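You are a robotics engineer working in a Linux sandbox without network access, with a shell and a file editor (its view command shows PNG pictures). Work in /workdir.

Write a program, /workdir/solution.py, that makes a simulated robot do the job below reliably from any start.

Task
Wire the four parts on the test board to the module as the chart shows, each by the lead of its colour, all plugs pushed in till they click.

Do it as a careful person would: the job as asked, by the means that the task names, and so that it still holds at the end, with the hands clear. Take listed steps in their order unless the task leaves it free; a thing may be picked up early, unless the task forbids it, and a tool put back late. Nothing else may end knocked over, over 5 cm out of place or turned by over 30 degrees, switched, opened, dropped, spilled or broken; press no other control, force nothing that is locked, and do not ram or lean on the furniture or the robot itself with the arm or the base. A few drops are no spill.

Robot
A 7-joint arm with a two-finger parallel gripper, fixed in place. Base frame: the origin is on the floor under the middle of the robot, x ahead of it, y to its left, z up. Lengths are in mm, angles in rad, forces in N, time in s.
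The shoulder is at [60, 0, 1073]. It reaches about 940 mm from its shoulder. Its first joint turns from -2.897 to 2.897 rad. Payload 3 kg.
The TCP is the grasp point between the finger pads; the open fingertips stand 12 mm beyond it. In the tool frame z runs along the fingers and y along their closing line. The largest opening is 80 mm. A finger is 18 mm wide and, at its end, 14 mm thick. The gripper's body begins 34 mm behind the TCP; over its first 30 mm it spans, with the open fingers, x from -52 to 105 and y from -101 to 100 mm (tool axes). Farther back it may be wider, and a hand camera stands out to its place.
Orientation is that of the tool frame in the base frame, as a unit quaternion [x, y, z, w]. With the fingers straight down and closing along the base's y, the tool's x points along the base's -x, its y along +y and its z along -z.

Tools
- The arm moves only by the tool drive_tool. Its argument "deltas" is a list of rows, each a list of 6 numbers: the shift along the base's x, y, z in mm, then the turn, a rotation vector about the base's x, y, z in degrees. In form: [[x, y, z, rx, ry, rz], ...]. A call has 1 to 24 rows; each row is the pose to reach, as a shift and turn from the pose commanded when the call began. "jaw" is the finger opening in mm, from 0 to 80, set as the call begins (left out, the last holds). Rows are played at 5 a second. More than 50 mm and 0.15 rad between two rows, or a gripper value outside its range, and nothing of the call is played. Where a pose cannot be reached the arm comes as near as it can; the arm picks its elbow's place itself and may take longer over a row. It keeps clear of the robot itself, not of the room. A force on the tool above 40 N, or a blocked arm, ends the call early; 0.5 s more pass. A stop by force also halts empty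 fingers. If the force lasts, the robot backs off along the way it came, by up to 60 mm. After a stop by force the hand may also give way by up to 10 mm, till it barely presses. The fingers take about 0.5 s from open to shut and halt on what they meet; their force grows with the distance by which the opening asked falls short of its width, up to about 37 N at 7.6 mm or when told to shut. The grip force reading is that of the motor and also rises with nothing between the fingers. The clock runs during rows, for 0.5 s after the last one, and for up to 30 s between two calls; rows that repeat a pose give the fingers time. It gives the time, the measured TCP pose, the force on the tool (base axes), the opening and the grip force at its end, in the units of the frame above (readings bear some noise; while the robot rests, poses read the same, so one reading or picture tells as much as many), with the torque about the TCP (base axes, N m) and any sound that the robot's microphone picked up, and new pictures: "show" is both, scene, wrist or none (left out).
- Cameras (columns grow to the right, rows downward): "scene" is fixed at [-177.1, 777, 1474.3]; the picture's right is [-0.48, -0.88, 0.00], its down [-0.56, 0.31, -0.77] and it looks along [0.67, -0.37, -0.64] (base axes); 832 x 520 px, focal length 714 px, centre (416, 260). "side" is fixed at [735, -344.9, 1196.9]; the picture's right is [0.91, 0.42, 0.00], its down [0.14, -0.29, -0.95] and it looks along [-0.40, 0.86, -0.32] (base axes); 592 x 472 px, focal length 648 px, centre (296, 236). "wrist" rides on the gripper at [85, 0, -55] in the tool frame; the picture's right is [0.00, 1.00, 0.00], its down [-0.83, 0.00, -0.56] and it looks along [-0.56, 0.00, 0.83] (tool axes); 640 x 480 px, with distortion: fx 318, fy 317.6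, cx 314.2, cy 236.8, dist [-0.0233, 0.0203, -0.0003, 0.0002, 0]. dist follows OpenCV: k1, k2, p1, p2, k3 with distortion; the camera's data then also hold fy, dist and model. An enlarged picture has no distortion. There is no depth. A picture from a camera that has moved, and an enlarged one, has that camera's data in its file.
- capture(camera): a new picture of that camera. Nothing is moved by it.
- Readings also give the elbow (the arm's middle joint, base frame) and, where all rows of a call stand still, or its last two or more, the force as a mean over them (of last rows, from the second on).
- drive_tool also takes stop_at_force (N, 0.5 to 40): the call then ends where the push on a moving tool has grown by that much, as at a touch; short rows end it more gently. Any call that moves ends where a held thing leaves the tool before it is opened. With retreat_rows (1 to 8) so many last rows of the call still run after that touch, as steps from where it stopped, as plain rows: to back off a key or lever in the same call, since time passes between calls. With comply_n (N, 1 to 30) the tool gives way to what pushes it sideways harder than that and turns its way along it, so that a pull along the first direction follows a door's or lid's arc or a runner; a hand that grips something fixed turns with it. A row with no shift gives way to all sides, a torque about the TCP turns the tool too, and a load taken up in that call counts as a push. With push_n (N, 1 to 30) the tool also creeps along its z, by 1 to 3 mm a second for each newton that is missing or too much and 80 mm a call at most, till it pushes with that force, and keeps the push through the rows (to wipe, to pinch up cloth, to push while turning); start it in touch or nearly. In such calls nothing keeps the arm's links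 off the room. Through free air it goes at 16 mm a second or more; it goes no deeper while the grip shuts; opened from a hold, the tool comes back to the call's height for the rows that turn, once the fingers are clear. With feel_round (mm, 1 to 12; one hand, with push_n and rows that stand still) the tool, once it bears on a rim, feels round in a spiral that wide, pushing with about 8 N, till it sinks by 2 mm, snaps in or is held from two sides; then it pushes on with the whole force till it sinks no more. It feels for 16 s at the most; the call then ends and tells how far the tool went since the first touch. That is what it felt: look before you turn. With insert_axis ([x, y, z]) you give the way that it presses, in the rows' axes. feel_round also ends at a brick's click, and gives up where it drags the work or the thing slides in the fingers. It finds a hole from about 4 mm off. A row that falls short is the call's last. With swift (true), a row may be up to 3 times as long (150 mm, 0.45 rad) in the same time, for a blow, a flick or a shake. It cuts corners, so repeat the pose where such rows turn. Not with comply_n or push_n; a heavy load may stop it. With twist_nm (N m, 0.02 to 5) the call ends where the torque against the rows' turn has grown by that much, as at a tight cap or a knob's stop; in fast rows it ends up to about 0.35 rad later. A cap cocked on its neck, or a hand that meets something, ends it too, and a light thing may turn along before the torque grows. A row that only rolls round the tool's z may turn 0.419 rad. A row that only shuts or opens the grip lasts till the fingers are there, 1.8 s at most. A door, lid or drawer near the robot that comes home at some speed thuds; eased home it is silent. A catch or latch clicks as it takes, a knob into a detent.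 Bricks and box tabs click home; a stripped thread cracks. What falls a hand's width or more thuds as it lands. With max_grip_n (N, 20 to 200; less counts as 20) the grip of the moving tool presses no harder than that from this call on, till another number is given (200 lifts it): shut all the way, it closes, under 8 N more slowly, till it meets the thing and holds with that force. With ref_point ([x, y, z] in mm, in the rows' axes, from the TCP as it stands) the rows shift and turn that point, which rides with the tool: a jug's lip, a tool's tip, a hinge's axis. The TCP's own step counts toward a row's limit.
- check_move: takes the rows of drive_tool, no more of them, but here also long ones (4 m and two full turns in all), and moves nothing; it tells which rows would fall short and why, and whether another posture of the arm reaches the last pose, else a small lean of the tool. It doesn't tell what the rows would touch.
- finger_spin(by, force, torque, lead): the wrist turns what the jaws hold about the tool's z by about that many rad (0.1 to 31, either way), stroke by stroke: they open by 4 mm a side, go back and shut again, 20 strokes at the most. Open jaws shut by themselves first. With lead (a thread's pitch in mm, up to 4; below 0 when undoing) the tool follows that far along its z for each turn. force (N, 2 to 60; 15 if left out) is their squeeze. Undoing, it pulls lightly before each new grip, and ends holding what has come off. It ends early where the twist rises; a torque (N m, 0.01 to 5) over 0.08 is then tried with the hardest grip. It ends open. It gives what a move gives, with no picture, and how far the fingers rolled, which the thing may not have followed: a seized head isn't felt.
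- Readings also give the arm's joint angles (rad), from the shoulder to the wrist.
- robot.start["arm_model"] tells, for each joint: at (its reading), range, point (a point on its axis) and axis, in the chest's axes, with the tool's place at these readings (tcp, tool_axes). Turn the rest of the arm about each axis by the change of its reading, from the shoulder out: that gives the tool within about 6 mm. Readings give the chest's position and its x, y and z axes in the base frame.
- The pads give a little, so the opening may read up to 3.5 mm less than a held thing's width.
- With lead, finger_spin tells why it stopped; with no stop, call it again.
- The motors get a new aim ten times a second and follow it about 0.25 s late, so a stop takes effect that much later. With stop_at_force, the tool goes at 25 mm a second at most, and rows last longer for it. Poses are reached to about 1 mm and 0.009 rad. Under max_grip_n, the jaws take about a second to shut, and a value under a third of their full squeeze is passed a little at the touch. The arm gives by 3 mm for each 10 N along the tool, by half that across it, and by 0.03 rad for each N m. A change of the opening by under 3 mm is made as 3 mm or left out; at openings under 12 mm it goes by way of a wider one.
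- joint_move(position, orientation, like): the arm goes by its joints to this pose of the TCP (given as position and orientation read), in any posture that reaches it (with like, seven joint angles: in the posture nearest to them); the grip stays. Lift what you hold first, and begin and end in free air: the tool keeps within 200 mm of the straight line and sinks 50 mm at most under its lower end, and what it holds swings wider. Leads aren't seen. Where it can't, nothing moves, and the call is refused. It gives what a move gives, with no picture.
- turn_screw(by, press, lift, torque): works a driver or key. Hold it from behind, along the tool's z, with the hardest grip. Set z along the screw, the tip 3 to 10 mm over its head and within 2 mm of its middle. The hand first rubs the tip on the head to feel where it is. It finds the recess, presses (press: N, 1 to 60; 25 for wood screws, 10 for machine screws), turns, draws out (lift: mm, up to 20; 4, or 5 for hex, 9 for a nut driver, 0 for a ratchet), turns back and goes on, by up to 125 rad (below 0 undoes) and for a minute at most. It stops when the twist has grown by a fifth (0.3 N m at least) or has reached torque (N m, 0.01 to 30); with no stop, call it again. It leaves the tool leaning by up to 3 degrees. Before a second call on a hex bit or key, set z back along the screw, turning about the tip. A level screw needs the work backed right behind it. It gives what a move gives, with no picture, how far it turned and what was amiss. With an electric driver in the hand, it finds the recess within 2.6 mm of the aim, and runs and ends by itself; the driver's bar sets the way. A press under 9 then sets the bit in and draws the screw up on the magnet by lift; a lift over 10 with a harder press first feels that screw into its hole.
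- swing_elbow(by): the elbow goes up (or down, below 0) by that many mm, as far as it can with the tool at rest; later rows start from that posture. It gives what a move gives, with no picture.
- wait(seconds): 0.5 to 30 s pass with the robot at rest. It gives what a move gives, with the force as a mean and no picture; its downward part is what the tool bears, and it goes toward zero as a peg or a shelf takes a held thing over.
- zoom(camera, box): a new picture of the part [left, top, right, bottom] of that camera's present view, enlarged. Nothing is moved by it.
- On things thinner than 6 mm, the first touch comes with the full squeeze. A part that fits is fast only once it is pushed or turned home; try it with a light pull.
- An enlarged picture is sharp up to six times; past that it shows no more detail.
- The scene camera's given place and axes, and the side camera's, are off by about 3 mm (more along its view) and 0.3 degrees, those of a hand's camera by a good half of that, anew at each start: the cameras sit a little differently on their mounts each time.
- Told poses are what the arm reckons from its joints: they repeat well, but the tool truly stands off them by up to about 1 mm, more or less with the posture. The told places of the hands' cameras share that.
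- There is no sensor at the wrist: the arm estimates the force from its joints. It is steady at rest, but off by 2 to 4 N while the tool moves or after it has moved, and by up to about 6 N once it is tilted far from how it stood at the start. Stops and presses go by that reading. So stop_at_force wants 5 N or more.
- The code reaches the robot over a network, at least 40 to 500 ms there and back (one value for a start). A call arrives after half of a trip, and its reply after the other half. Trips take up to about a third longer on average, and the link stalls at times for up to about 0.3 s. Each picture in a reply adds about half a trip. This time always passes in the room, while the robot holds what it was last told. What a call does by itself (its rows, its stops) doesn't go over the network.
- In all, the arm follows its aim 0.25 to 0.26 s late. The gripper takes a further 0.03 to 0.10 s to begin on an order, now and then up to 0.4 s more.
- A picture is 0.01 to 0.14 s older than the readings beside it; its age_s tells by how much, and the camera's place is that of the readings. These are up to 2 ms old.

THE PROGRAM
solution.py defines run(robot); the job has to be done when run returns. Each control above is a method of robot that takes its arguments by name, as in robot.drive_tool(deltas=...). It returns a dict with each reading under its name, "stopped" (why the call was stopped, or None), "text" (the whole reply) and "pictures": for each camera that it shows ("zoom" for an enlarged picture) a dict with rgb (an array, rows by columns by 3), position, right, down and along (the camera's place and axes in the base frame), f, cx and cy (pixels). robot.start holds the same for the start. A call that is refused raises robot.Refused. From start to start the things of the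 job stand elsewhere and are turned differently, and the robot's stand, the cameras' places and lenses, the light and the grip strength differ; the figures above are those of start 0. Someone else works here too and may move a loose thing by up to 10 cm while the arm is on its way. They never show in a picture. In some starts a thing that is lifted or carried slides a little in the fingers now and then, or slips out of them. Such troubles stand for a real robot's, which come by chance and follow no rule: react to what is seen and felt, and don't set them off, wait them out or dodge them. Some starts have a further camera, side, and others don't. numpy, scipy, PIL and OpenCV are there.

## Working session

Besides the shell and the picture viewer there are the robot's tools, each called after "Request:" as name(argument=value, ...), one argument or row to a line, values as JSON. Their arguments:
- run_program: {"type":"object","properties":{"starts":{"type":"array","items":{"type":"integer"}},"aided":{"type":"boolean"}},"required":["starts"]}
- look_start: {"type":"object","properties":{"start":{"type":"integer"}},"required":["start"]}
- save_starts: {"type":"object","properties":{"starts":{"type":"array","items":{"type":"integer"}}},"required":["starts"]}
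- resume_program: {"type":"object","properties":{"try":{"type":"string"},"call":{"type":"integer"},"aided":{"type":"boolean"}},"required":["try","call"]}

Start 0 reads:
time_s: 0.0
position: [437.2, 58.5, 1076.6]
orientation: [0.0, 1.0, -0.001, 0.0]
wrist_force: [0.0, 0.0, 0.0]
wrist_torque: [0.0, 0.0, 0.0]
finger_gap: 80.0
grasp_force: 0.1
joint angles: [0.143, -0.517, 0.012, 2.571, 0.005, 1.089, 0.15]
elbow: [-24.1, -11.0, 1387.8]
chest position: [-0.1, 0.0, 1073.0]
chest axes: [[1.0, 0.0, 0.0], [0.0, 1.0, 0.0], [0.0, 0.0, 1.0]]
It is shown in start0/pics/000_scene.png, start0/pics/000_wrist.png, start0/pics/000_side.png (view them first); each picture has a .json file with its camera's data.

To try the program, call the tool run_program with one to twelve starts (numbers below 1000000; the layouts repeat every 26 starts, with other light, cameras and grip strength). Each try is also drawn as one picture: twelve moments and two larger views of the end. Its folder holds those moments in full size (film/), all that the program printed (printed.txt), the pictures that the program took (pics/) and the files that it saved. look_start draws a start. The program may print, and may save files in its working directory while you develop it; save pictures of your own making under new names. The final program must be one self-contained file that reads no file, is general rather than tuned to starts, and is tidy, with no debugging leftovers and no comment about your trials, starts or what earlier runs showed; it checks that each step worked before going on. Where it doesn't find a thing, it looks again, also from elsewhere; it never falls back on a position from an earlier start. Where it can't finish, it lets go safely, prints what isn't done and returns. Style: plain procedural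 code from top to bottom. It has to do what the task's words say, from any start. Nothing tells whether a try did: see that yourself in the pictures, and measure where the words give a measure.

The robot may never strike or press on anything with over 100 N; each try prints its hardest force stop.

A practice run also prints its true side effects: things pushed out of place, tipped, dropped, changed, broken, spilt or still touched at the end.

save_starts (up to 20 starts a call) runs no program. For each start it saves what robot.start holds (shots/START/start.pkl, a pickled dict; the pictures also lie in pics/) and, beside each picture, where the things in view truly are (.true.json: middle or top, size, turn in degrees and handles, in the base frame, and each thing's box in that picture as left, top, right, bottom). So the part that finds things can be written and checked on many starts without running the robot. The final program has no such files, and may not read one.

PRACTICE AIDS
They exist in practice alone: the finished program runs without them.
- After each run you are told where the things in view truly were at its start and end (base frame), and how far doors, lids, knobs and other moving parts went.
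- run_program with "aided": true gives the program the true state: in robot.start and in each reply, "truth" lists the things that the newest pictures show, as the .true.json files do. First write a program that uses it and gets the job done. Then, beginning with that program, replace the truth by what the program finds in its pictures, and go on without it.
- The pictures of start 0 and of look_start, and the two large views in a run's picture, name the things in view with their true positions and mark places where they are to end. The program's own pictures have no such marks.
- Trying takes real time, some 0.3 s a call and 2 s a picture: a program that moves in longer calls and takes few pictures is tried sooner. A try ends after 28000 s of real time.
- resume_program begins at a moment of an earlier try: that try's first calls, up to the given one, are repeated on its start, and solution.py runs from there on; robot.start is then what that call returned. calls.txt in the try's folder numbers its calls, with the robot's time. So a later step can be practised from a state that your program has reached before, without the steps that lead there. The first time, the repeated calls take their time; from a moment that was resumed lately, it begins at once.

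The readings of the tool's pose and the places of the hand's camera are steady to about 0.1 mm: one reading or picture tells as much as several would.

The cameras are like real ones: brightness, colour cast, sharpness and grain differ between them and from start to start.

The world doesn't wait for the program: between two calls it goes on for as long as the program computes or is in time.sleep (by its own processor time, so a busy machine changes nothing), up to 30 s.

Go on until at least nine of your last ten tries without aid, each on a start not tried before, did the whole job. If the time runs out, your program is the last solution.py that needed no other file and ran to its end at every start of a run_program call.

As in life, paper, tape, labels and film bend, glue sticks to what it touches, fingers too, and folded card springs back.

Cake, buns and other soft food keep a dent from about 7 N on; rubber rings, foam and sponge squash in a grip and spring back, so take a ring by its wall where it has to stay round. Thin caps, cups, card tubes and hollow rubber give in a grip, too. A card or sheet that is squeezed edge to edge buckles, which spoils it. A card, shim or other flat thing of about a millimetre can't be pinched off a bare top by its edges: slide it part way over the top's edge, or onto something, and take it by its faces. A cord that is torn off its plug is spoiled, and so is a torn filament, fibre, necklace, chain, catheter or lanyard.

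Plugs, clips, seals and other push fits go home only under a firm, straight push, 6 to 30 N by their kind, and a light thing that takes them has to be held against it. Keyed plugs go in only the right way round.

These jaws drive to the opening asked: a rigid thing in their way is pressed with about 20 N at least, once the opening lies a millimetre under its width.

```bash
cd /workdir; ls -laR . | head -50; cat start0/pics/*.json; nproc; free -g; python3 -V
```

```text
.:
total 16
drwxr-xr-x  4 agent agent 4096 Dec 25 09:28 .
drwxr-xr-x 22 root  root  4096 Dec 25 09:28 ..
drwxr-xr-x  2 agent agent 4096 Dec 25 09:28 pics
drwxr-xr-x  3 agent agent 4096 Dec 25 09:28 start0

./pics:
total 8
drwxr-xr-x 2 agent agent 4096 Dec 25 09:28 .
drwxr-xr-x 4 agent agent 4096 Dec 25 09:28 ..

./start0:
total 12
drwxr-xr-x 3 agent agent 4096 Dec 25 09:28 .
drwxr-xr-x 4 agent agent 4096 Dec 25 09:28 ..
drwxr-xr-x 2 agent agent 4096 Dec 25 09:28 pics

./start0/pics:
total 1424
drwxr-xr-x 2 agent agent   4096 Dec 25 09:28 .
drwxr-xr-x 3 agent agent   4096 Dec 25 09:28 ..
-rw-r--r-- 1 agent agent    198 Jan  1  1970 000_scene.json
-rw-r--r-- 1 agent agent 570942 Jan  1  1970 000_scene.png
-rw-r--r-- 1 agent agent    195 Jan  1  1970 000_side.json
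-rw-r--r-- 1 agent agent 449905 Jan  1  1970 000_side.png
-rw-r--r-- 1 agent agent    269 Jan  1  1970 000_wrist.json
-rw-r--r-- 1 agent agent 412878 Jan  1  1970 000_wrist.png
{"position": [-177.1, 777.0, 1474.3], "right": [-0.4798, -0.8774, 0.0], "down": [-0.5643, 0.3085, -0.7658], "along": [0.6719, -0.3674, -0.6431], "f": 714.3, "cx": 416.0, "cy": 260.0, "age_s": 0.113}{"position": [735.0, -344.9, 1196.9], "right": [0.9056, 0.4242, 0.0], "down": [0.1375, -0.2936, -0.946], "along": [-0.4013, 0.8566, -0.3242], "f": 648.4, "cx": 296.0, "cy": 236.0, "age_s": 0.101}{"position": [352.2, 58.3, 1131.6], "right": [-0.0009, 1.0, -0.0013], "down": [0.8272, 0.0015, 0.562], "along": [0.562, -0.0006, -0.8272], "f": 318.0, "cx": 314.2, "cy": 236.8, "fy": 317.6, "dist": [-0.0233, 0.0203, -0.0003, 0.0002, 0], "model": "radial", "age_s": 0.1}2
               total        used        free      shared  buff/cache   available
Mem:               3           0           3           0           0           3
Swap:              0           0           0
Python 3.13.15
```

View /workdir/start0/pics/000_scene.png

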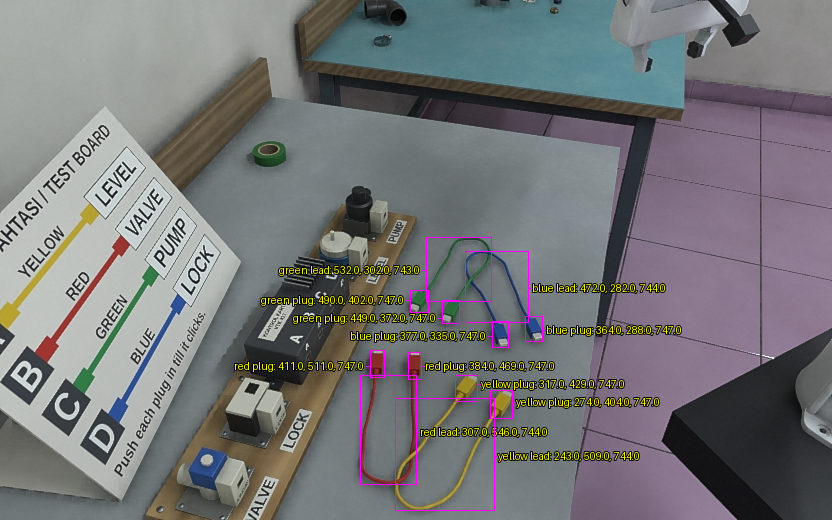

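View /workdir/start0/pics/000_wrist.png

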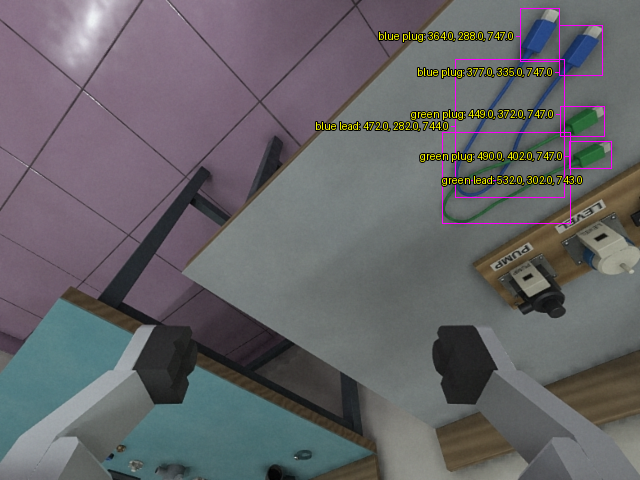

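View /workdir/start0/pics/000_side.png

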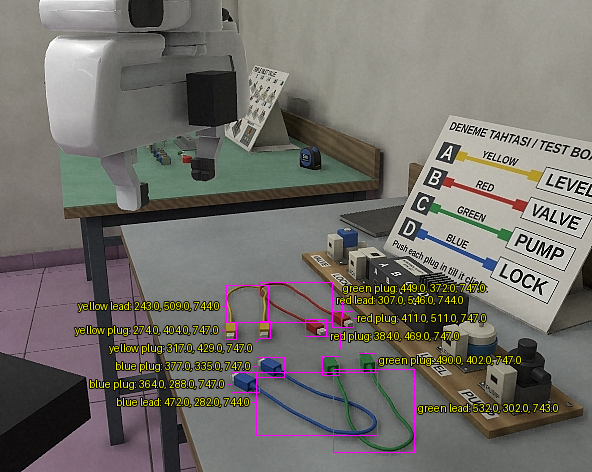

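Request:
save_starts(
  starts=[0,1,2,3,4,5,6,7,8,9,10,11,12],
)

```text
shots/0: start.pkl, pics/000_scene.true.json, pics/000_wrist.true.json, pics/000_side.true.json
shots/1: start.pkl, pics/000_scene.true.json, pics/000_wrist.true.json, pics/000_side.true.json
shots/2: start.pkl, pics/000_scene.true.json, pics/000_wrist.true.json, pics/000_side.true.json
shots/3: start.pkl, pics/000_scene.true.json, pics/000_wrist.true.json, pics/000_side.true.json
shots/4: start.pkl, pics/000_scene.true.json, pics/000_wrist.true.json, pics/000_side.true.json
shots/5: start.pkl, pics/000_scene.true.json, pics/000_wrist.true.json, pics/000_side.true.json
shots/6: start.pkl, pics/000_scene.true.json, pics/000_wrist.true.json, pics/000_side.true.json
shots/7: start.pkl, pics/000_scene.true.json, pics/000_wrist.true.json, pics/000_side.true.json
shots/8: start.pkl, pics/000_scene.true.json, pics/000_wrist.true.json, pics/000_side.true.json
shots/9: start.pkl, pics/000_scene.true.json, pics/000_wrist.true.json, pics/000_side.true.json
shots/10: start.pkl, pics/000_scene.true.json, pics/000_wrist.true.json, pics/000_side.true.json
shots/11: start.pkl, pics/000_scene.true.json, pics/000_wrist.true.json, pics/000_side.true.json
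shots/12: start.pkl, pics/000_scene.true.json, pics/000_wrist.true.json, pics/000_side.true.json
```

```bash
cd /workdir; ls -R shots | head -40; cat shots/0/pics/*.true.json; python3 -c "
import pickle
d=pickle.load(open('shots/0/start.pkl','rb'))
for k,v in d.items():
    if k!='pictures': print(k,':',v)
print({k:list(v.keys()) for k,v in d['pictures'].items()})
"; pip list 2>/dev/null; fc-list | head
```

```text
shots:
0
1
10
11
12
2
3
4
5
6
7
8
9

shots/0:
pics
start.pkl

shots/0/pics:
000_scene.json
000_scene.png
000_scene.true.json
000_side.json
000_side.png
000_side.true.json
000_wrist.json
000_wrist.png
000_wrist.true.json

shots/1:
pics
start.pkl

shots/1/pics:
000_scene.json
000_scene.png
000_scene.true.json
000_side.json
000_side.png
{"time_s": 0.0, "things": [{"name": "red lead", "centre": [307.0, 546.0, 744.0], "corners": [[393.0, 522.0, 747.0], [262.0, 598.0, 747.0], [239.0, 563.0, 746.0], [366.0, 480.0, 747.0]], "top_z": 748.0, "box": [360, 375, 416, 484]}, {"name": "red plug", "centre": [411.0, 511.0, 747.0], "size": [16.0, 14.0, 44.0], "yaw": -122.0, "tilt": 90, "foot_top_z": [740.0, 754.0], "box": [370, 350, 384, 377]}, {"name": "red plug", "centre": [384.0, 469.0, 747.0], "size": [16.0, 14.0, 44.0], "yaw": -122.0, "tilt": 90, "foot_top_z": [740.0, 754.0], "box": [408, 352, 421, 379]}, {"name": "blue lead", "centre": [472.0, 282.0, 744.0], "corners": [[542.0, 283.0, 744.0], [397.0, 329.0, 747.0], [384.0, 282.0, 747.0], [533.0, 249.0, 746.0]], "top_z": 747.0, "box": [465, 251, 528, 322]}, {"name": "blue plug", "centre": [377.0, 335.0, 747.0], "size": [16.0, 14.0, 44.0], "yaw": 71.0, "tilt": 90, "foot_top_z": [740.0, 754.0], "box": [492, 321, 508, 347]}, {"name": "blue plug", "centre": [364.0, 288.0, 747.0], "size": [16.0, 14.0, 44.0], "yaw": 74.0, "tilt":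 90, "foot_top_z": [740.0, 754.0], "box": [525, 316, 542, 341]}, {"name": "yellow lead", "centre": [243.0, 509.0, 744.0], "corners": [[228.0, 576.0, 742.0], [197.0, 559.0, 742.0], [263.0, 422.0, 747.0], [307.0, 447.0, 747.0]], "top_z": 747.0, "box": [395, 398, 494, 510]}, {"name": "yellow plug", "centre": [317.0, 429.0, 747.0], "size": [16.0, 14.0, 44.0], "yaw": -152.0, "tilt": 90, "foot_top_z": [740.0, 754.0], "box": [455, 375, 477, 401]}, {"name": "yellow plug", "centre": [274.0, 404.0, 747.0], "size": [16.0, 14.0, 44.0], "yaw": -150.0, "tilt": 90, "foot_top_z": [740.0, 754.0], "box": [490, 390, 512, 418]}, {"name": "green lead", "centre": [532.0, 302.0, 743.0], "corners": [[502.0, 385.0, 747.0], [461.0, 356.0, 748.0], [560.0, 239.0, 742.0], [590.0, 270.0, 742.0]], "top_z": 748.0, "box": [426, 237, 491, 301]}, {"name": "green plug", "centre": [490.0, 402.0, 747.0], "size": [16.0, 14.0, 44.0], "yaw": 35.0, "tilt": 90, "foot_top_z": [740.0, 754.0], "box": [410, 290, 428, 312]}, {"name": "green plug", "centre": [449.0, 372.0, 747.0], "size": [16.0, 14.0, 44.0], "yaw": 38.0, "tilt": 88, "foot_top_z": [740.0, 755.0], "box": [442, 300, 459, 323]}]}{"time_s": 0.0, "things": [{"name": "red lead", "centre": [307.0, 546.0, 744.0], "corners": [[393.0, 522.0, 747.0], [262.0, 598.0, 747.0], [239.0, 563.0, 746.0], [366.0, 480.0, 747.0]], "top_z": 748.0, "box": [259, 282, 332, 322]}, {"name": "red plug", "centre": [411.0, 511.0, 747.0], "size": [16.0, 14.0, 44.0], "yaw": -122.0, "tilt": 90, "foot_top_z": [740.0, 754.0], "box": [332, 311, 353, 327]}, {"name": "red plug", "centre": [384.0, 469.0, 747.0], "size": [16.0, 14.0, 44.0], "yaw": -122.0, "tilt": 90, "foot_top_z": [740.0, 754.0], "box": [305, 319, 326, 336]}, {"name": "blue lead", "centre": [472.0, 282.0, 744.0], "corners": [[542.0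, 283.0, 744.0], [397.0, 329.0, 747.0], [384.0, 282.0, 747.0], [533.0, 249.0, 746.0]], "top_z": 747.0, "box": [256, 372, 377, 435]}, {"name": "blue plug", "centre": [377.0, 335.0, 747.0], "size": [16.0, 14.0, 44.0], "yaw": 71.0, "tilt": 90, "foot_top_z": [740.0, 754.0], "box": [257, 357, 284, 377]}, {"name": "blue plug", "centre": [364.0, 288.0, 747.0], "size": [16.0, 14.0, 44.0], "yaw": 74.0, "tilt": 90, "foot_top_z": [740.0, 754.0], "box": [231, 372, 259, 392]}, {"name": "yellow lead", "centre": [243.0, 509.0, 744.0], "corners": [[228.0, 576.0, 742.0], [197.0, 559.0, 742.0], [263.0, 422.0, 747.0], [307.0, 447.0, 747.0]], "top_z": 747.0, "box": [226, 285, 268, 322]}, {"name": "yellow plug", "centre": [317.0, 429.0, 747.0], "size": [16.0, 14.0, 44.0], "yaw": -152.0, "tilt": 90, "foot_top_z": [740.0, 754.0], "box": [259, 321, 270, 338]}, {"name": "yellow plug", "centre": [274.0, 404.0, 747.0], "size": [16.0, 14.0, 44.0], "yaw": -150.0, "tilt": 90, "foot_top_z": [740.0, 754.0], "box": [225, 322, 236, 339]}, {"name": "green lead", "centre": [532.0, 302.0, 743.0], "corners": [[502.0, 385.0, 747.0], [461.0, 356.0, 748.0], [560.0, 239.0, 742.0], [590.0, 270.0, 742.0]], "top_z": 748.0, "box": [333, 369, 414, 452]}, {"name": "green plug", "centre": [490.0, 402.0, 747.0], "size": [16.0, 14.0, 44.0], "yaw": 35.0, "tilt": 90, "foot_top_z": [740.0, 754.0], "box": [359, 353, 375, 372]}, {"name": "green plug", "centre": [449.0, 372.0, 747.0], "size": [16.0, 14.0, 44.0], "yaw": 38.0, "tilt": 88, "foot_top_z": [740.0, 755.0], "box": [322, 356, 339, 375]}]}{"time_s": 0.0, "things": [{"name": "red lead", "centre": [307.0, 546.0, 744.0], "corners": [[393.0, 522.0, 747.0], [262.0, 598.0, 747.0], [239.0, 563.0, 746.0], [366.0, 480.0, 747.0]], "top_z": 748.0}, {"name": "red plug", "centre": [411.0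, 511.0, 747.0], "size": [16.0, 14.0, 44.0], "yaw": -122.0, "tilt": 90, "foot_top_z": [740.0, 754.0]}, {"name": "red plug", "centre": [384.0, 469.0, 747.0], "size": [16.0, 14.0, 44.0], "yaw": -122.0, "tilt": 90, "foot_top_z": [740.0, 754.0]}, {"name": "blue lead", "centre": [472.0, 282.0, 744.0], "corners": [[542.0, 283.0, 744.0], [397.0, 329.0, 747.0], [384.0, 282.0, 747.0], [533.0, 249.0, 746.0]], "top_z": 747.0, "box": [455, 59, 564, 197]}, {"name": "blue plug", "centre": [377.0, 335.0, 747.0], "size": [16.0, 14.0, 44.0], "yaw": 71.0, "tilt": 90, "foot_top_z": [740.0, 754.0], "box": [559, 25, 602, 75]}, {"name": "blue plug", "centre": [364.0, 288.0, 747.0], "size": [16.0, 14.0, 44.0], "yaw": 74.0, "tilt": 90, "foot_top_z": [740.0, 754.0], "box": [520, 8, 559, 61]}, {"name": "yellow lead", "centre": [243.0, 509.0, 744.0], "corners": [[228.0, 576.0, 742.0], [197.0, 559.0, 742.0], [263.0, 422.0, 747.0], [307.0, 447.0, 747.0]], "top_z": 747.0}, {"name": "yellow plug", "centre": [317.0, 429.0, 747.0], "size": [16.0, 14.0, 44.0], "yaw": -152.0, "tilt": 90, "foot_top_z": [740.0, 754.0]}, {"name": "yellow plug", "centre": [274.0, 404.0, 747.0], "size": [16.0, 14.0, 44.0], "yaw": -150.0, "tilt": 90, "foot_top_z": [740.0, 754.0]}, {"name": "green lead", "centre": [532.0, 302.0, 743.0], "corners": [[502.0, 385.0, 747.0], [461.0, 356.0, 748.0], [560.0, 239.0, 742.0], [590.0, 270.0, 742.0]], "top_z": 748.0, "box": [442, 132, 570, 223]}, {"name": "green plug", "centre": [490.0, 402.0, 747.0], "size": [16.0, 14.0, 44.0], "yaw": 35.0, "tilt": 90, "foot_top_z": [740.0, 754.0], "box": [569, 141, 611, 168]}, {"name": "green plug", "centre": [449.0, 372.0, 747.0], "size": [16.0, 14.0, 44.0], "yaw": 38.0, "tilt": 88, "foot_top_z": [740.0, 755.0], "box": [560, 106, 604, 136]}]}stopped : None
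text : time_s: 0.0
position: [437.2, 58.5, 1076.6]
orientation: [0.0, 1.0, -0.001, 0.0]
wrist_force: [0.0, 0.0, 0.0]
wrist_torque: [0.0, 0.0, 0.0]
finger_gap: 80.0
grasp_force: 0.1
joint angles: [0.143, -0.517, 0.012, 2.571, 0.005, 1.089, 0.15]
elbow: [-24.1, -11.0, 1387.8]
chest position: [-0.1, 0.0, 1073.0]
chest axes: [[1.0, 0.0, 0.0], [0.0, 1.0, 0.0], [0.0, 0.0, 1.0]]
time_s : 0.0
position : [437.2, 58.5, 1076.6]
orientation : [0.0, 1.0, -0.001, 0.0]
wrist_force : [0.0, 0.0, 0.0]
wrist_torque : [0.0, 0.0, 0.0]
finger_gap : 80.0
grasp_force : 0.1
joint angles : [0.143, -0.517, 0.012, 2.571, 0.005, 1.089, 0.15]
elbow : [-24.1, -11.0, 1387.8]
chest position : [-0.1, 0.0, 1073.0]
chest axes : [[1.0, 0.0, 0.0], [0.0, 1.0, 0.0], [0.0, 0.0, 1.0]]
arm_model : {'at': [0.14242, -0.51749, 0.01152, 2.57035, 0.00489, 1.08891, 0.14923], 'range': [[-2.86234, 2.86234], [-1.72788, 1.72788], [-2.86234, 2.86234], [0.10472, 3.03687], [-2.86234, 2.86234], [-0.57596, 3.12414], [-3.64774, 2.07694]], 'point': [[60.0, 0.0, 0.0], [60.0, 0.0, 0.0], [-94.7, -22.2, 274.6], [-23.9, -11.1, 315.4], [350.3, 45.8, 210.5], [350.3, 45.8, 210.5], [437.3, 58.8, 103.5]], 'axis': [[0.0, 0.0, 1.0], [-0.1419, 0.9899, 0.0], [-0.4897, -0.0702, 0.8691], [-0.1517, 0.9884, -0.0057], [0.8762, 0.1318, -0.4636], [-0.1494, 0.9888, -0.0013], [0.0, -0.0013, -1.0]], 'slides': [False, False, False, False, False, False, False], 'tcp': [437.3, 58.6, 3.5], 'tool_axes': [[-1.0, -0.0007, 0.0001], [-0.0007, 1.0, -0.0013], [0.0, -0.0013, -1.0]]}
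{'scene': ['position', 'right', 'down', 'along', 'f', 'cx', 'cy', 'age_s', 'rgb'], 'wrist': ['position', 'right', 'down', 'along', 'f', 'cx', 'cy', 'fy', 'dist', 'model', 'age_s', 'rgb'], 'side': ['position', 'right', 'down', 'along', 'f', 'cx', 'cy', 'age_s', 'rgb']}bash: fc-list: command not found
```

Request:
save_starts(
  starts=[13,14,15,16,17,18,19,20,21,22,23,24,25],
)

```text
shots/13: start.pkl, pics/000_scene.true.json, pics/000_wrist.true.json, pics/000_side.true.json
shots/14: start.pkl, pics/000_scene.true.json, pics/000_wrist.true.json, pics/000_side.true.json
shots/15: start.pkl, pics/000_scene.true.json, pics/000_wrist.true.json, pics/000_side.true.json
shots/16: start.pkl, pics/000_scene.true.json, pics/000_wrist.true.json, pics/000_side.true.json
shots/17: start.pkl, pics/000_scene.true.json, pics/000_wrist.true.json, pics/000_side.true.json
shots/18: start.pkl, pics/000_scene.true.json, pics/000_wrist.true.json, pics/000_side.true.json
shots/19: start.pkl, pics/000_scene.true.json, pics/000_wrist.true.json, pics/000_side.true.json
shots/20: start.pkl, pics/000_scene.true.json, pics/000_wrist.true.json, pics/000_side.true.json
shots/21: start.pkl, pics/000_scene.true.json, pics/000_wrist.true.json, pics/000_side.true.json
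shots/22: start.pkl, pics/000_scene.true.json, pics/000_wrist.true.json, pics/000_side.true.json
shots/23: start.pkl, pics/000_scene.true.json, pics/000_wrist.true.json, pics/000_side.true.json
shots/24: start.pkl, pics/000_scene.true.json, pics/000_wrist.true.json, pics/000_side.true.json
shots/25: start.pkl, pics/000_scene.true.json, pics/000_wrist.true.json, pics/000_side.true.json
```

View /workdir/view/a.png

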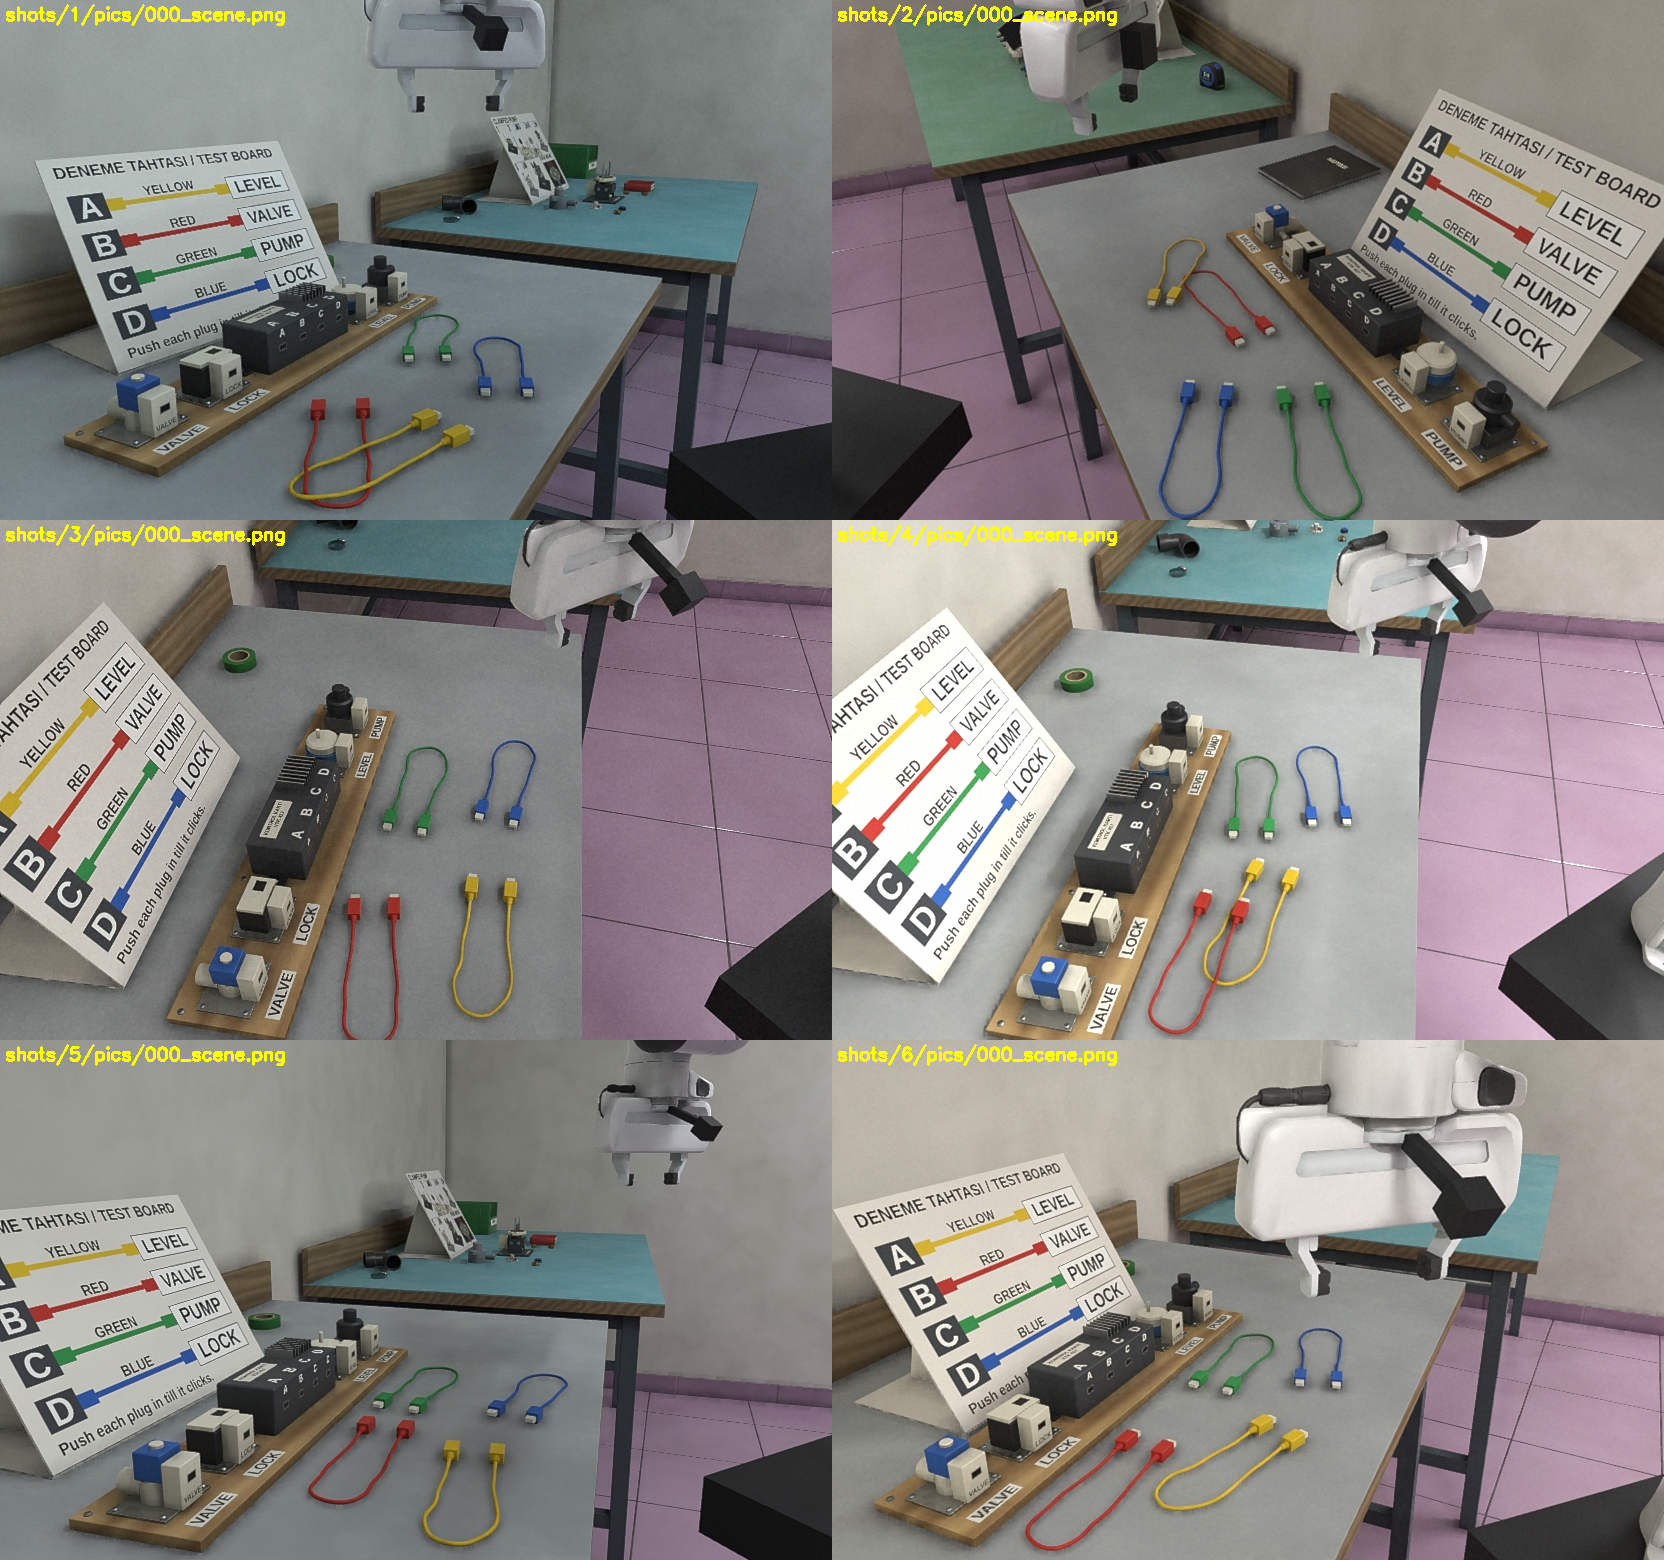

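View /workdir/view/b.png

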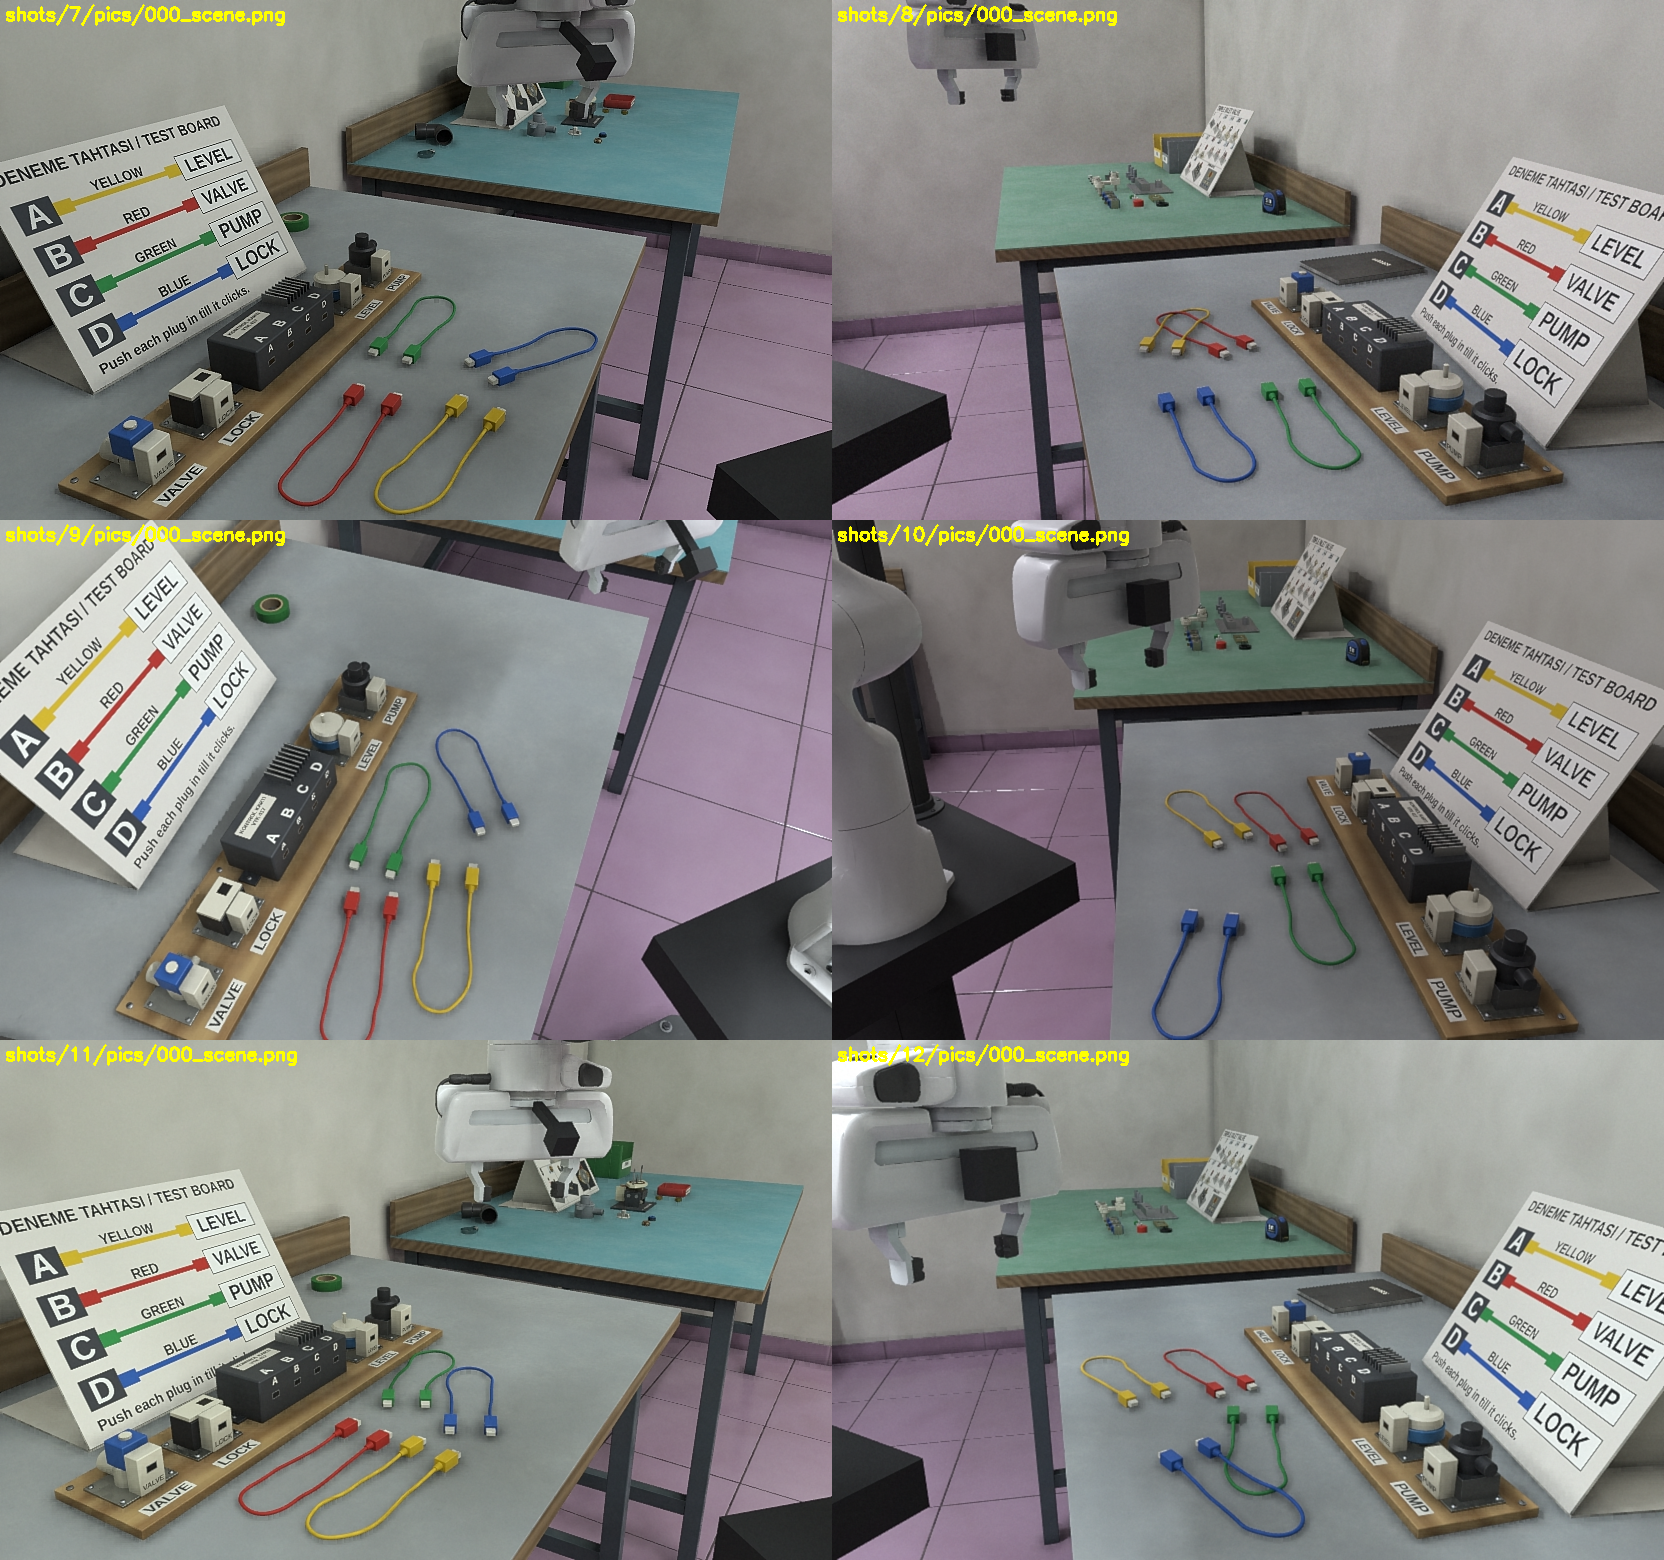

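```bash
cd /workdir; python3 dev/mont.py view/a.png 3 0.75 shots/{13,14,15,16,17,18,19,20,21,22,23,24,25}/pics/000_scene.png; python3 - <<'E'
import pickle,json,numpy as np
for s in range(26):
    d=pickle.load(open(f'shots/{s}/start.pkl','rb'))
    T=json.load(open(f'shots/{s}/pics/000_scene.true.json'))['things']
    P=np.array([t['centre'] for t in T if 'plug' in t['name']])
    w=d['pictures']['wrist']
    print(s,d['position'],d['orientation'],d['chest position'],list(d['pictures']),len(P),P.mean(0).round(),P[:,2].min(),P[:,2].max(), 'r',np.hypot(P[:,0]-60,P[:,1]).min().round(),np.hypot(P[:,0]-60,P[:,1]).max().round(),w['f'],w['rgb'].shape, set(t['name'] for t in T if 'plug' not in t['name'] and 'lead' not in t['name']))
E
```

```text
0 [437.2, 58.5, 1076.6] [0.0, 1.0, -0.001, 0.0] [-0.1, 0.0, 1073.0] ['scene', 'wrist', 'side'] 8 [383. 401. 747.] 747.0 747.0 r 419.0 620.0 318.0 (480, 640, 3) set()
1 [388.7, 364.1, 1083.5] [0.0, 1.0, 0.0, 0.0] [0.1, 0.2, 1073.0] ['scene', 'wrist', 'side'] 8 [362. 403. 747.] 747.0 747.0 r 400.0 613.0 318.0 (480, 640, 3) set()
2 [361.5, 323.9, 1122.9] [0.0, 1.0, 0.0, 0.0] [0.0, -0.1, 1073.0] ['scene', 'wrist', 'side'] 8 [454. 411. 747.] 747.0 747.0 r 490.0 652.0 318.0 (480, 640, 3) set()
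3 [398.7, 267.1, 1114.2] [0.0, 1.0, 0.0, 0.0] [0.1, -0.1, 1072.9] ['scene', 'wrist', 'side'] 8 [497. 367. 747.] 747.0 747.0 r 474.0 670.0 318.0 (480, 640, 3) set()
4 [412.4, 208.3, 1054.8] [0.001, 1.0, 0.0, 0.0] [0.2, -0.0, 1072.9] ['scene', 'wrist', 'side'] 8 [459. 354. 747.] 747.0 747.0 r 459.0 606.0 318.0 (480, 640, 3) set()
5 [458.5, 5.9, 1036.3] [0.0, 1.0, 0.0, 0.0] [-0.0, -0.2, 1073.0] ['scene', 'wrist', 'side'] 8 [410. 382. 747.] 747.0 747.0 r 415.0 614.0 318.0 (480, 640, 3) set()
6 [124.2, 364.3, 1043.0] [0.0, 1.0, 0.0, 0.0] [-0.0, -0.2, 1073.1] ['scene', 'wrist', 'side'] 8 [456. 344. 747.] 747.0 747.0 r 436.0 621.0 318.0 (480, 640, 3) set()
7 [408.2, 314.0, 1078.4] [-0.001, 1.0, 0.0, 0.001] [-0.1, -0.0, 1073.0] ['scene', 'wrist', 'side'] 8 [410. 442. 747.] 747.0 747.0 r 479.0 661.0 318.0 (480, 640, 3) set()
8 [76.5, 399.5, 1103.3] [0.0, 1.0, 0.0, 0.0] [-0.0, 0.1, 1073.0] ['scene', 'wrist', 'side'] 8 [430. 434. 747.] 747.0 747.0 r 486.0 666.0 318.0 (480, 640, 3) set()
9 [471.3, 114.8, 1043.6] [0.0, 1.0, 0.0, 0.0] [-0.1, -0.1, 1073.1] ['scene', 'wrist', 'side'] 8 [371. 430. 747.] 747.0 747.0 r 445.0 620.0 318.0 (480, 640, 3) set()
10 [362.0, 143.1, 1069.1] [0.0, 1.0, 0.0, 0.0] [-0.2, -0.0, 1073.0] ['scene', 'wrist', 'side'] 8 [373. 354. 747.] 747.0 747.0 r 381.0 566.0 318.0 (480, 640, 3) set()
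11 [407.6, 343.3, 1037.2] [-0.001, 1.0, 0.0, 0.0] [-0.1, -0.1, 1073.0] ['scene', 'wrist', 'side'] 8 [410. 466. 747.] 747.0 747.0 r 500.0 663.0 318.0 (480, 640, 3) set()
12 [394.0, 115.8, 1029.1] [0.001, 1.0, 0.0, 0.0] [0.1, 0.1, 1073.2] ['scene', 'wrist', 'side'] 8 [383. 472. 747.] 747.0 747.0 r 499.0 664.0 318.0 (480, 640, 3) set()
13 [470.5, 70.3, 1064.2] [0.0, 1.0, -0.001, 0.0] [-0.1, 0.1, 1072.9] ['scene', 'wrist', 'side'] 8 [474. 393. 747.] 747.0 747.0 r 462.0 662.0 318.0 (480, 640, 3) set()
14 [218.3, 448.5, 1026.3] [0.0, 1.0, 0.001, 0.0] [0.1, -0.1, 1072.9] ['scene', 'wrist', 'side'] 8 [323. 470. 747.] 747.0 747.0 r 412.0 642.0 318.0 (480, 640, 3) set()
15 [538.0, 69.3, 1030.2] [-0.001, 1.0, 0.0, 0.0] [0.0, -0.1, 1072.9] ['scene', 'wrist', 'side'] 8 [372. 349. 747.] 747.0 747.0 r 391.0 578.0 318.0 (480, 640, 3) set()
16 [433.9, 41.0, 1043.9] [-0.001, 1.0, 0.0, -0.001] [-0.1, 0.0, 1073.1] ['scene', 'wrist', 'side'] 8 [468. 385. 747.] 747.0 747.0 r 460.0 661.0 318.0 (480, 640, 3) set()
17 [237.4, 376.1, 1064.4] [0.0, 1.0, 0.0, 0.0] [-0.0, 0.2, 1073.0] ['scene', 'wrist', 'side'] 8 [366. 352. 747.] 747.0 747.0 r 386.0 557.0 318.0 (480, 640, 3) set()
18 [404.3, 268.0, 1112.9] [0.0, 1.0, 0.0, 0.0] [0.0, 0.1, 1073.0] ['scene', 'wrist', 'side'] 8 [400. 401. 747.] 747.0 747.0 r 411.0 616.0 318.0 (480, 640, 3) set()
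19 [0.2, 510.5, 1021.8] [0.001, 1.0, -0.001, -0.001] [-0.0, -0.1, 1073.2] ['scene', 'wrist', 'side'] 8 [387. 497. 747.] 747.0 747.0 r 521.0 681.0 318.0 (480, 640, 3) set()
20 [339.5, 345.6, 1069.6] [-0.002, 1.0, -0.001, 0.001] [0.1, 0.0, 1073.0] ['scene', 'wrist', 'side'] 8 [488. 346. 747.] 747.0 747.0 r 451.0 624.0 318.0 (480, 640, 3) set()
21 [466.8, 132.6, 1031.7] [-0.001, 1.0, 0.0, 0.0] [-0.1, 0.1, 1073.0] ['scene', 'wrist', 'side'] 8 [305. 416. 747.] 747.0 747.0 r 364.0 588.0 318.0 (480, 640, 3) set()
22 [341.3, 389.7, 1083.7] [0.0, 1.0, 0.0, 0.0] [0.0, -0.2, 1073.0] ['scene', 'wrist', 'side'] 8 [453. 408. 747.] 747.0 747.0 r 479.0 679.0 318.0 (480, 640, 3) set()
23 [390.6, 287.3, 1090.5] [0.001, 1.0, 0.001, 0.001] [-0.0, 0.2, 1073.0] ['scene', 'wrist', 'side'] 8 [477. 390. 747.] 747.0 747.0 r 497.0 661.0 318.0 (480, 640, 3) set()
24 [437.0, 210.0, 1017.6] [-0.001, 1.0, 0.0, 0.0] [-0.1, 0.0, 1073.0] ['scene', 'wrist', 'side'] 8 [432. 352. 747.] 747.0 747.0 r 435.0 599.0 318.0 (480, 640, 3) set()
25 [382.6, 84.1, 1116.6] [-0.001, 1.0, 0.0, 0.001] [0.1, 0.0, 1072.9] ['scene', 'wrist', 'side'] 8 [465. 431. 747.] 747.0 747.0 r 520.0 673.0 318.0 (480, 640, 3) set()
```

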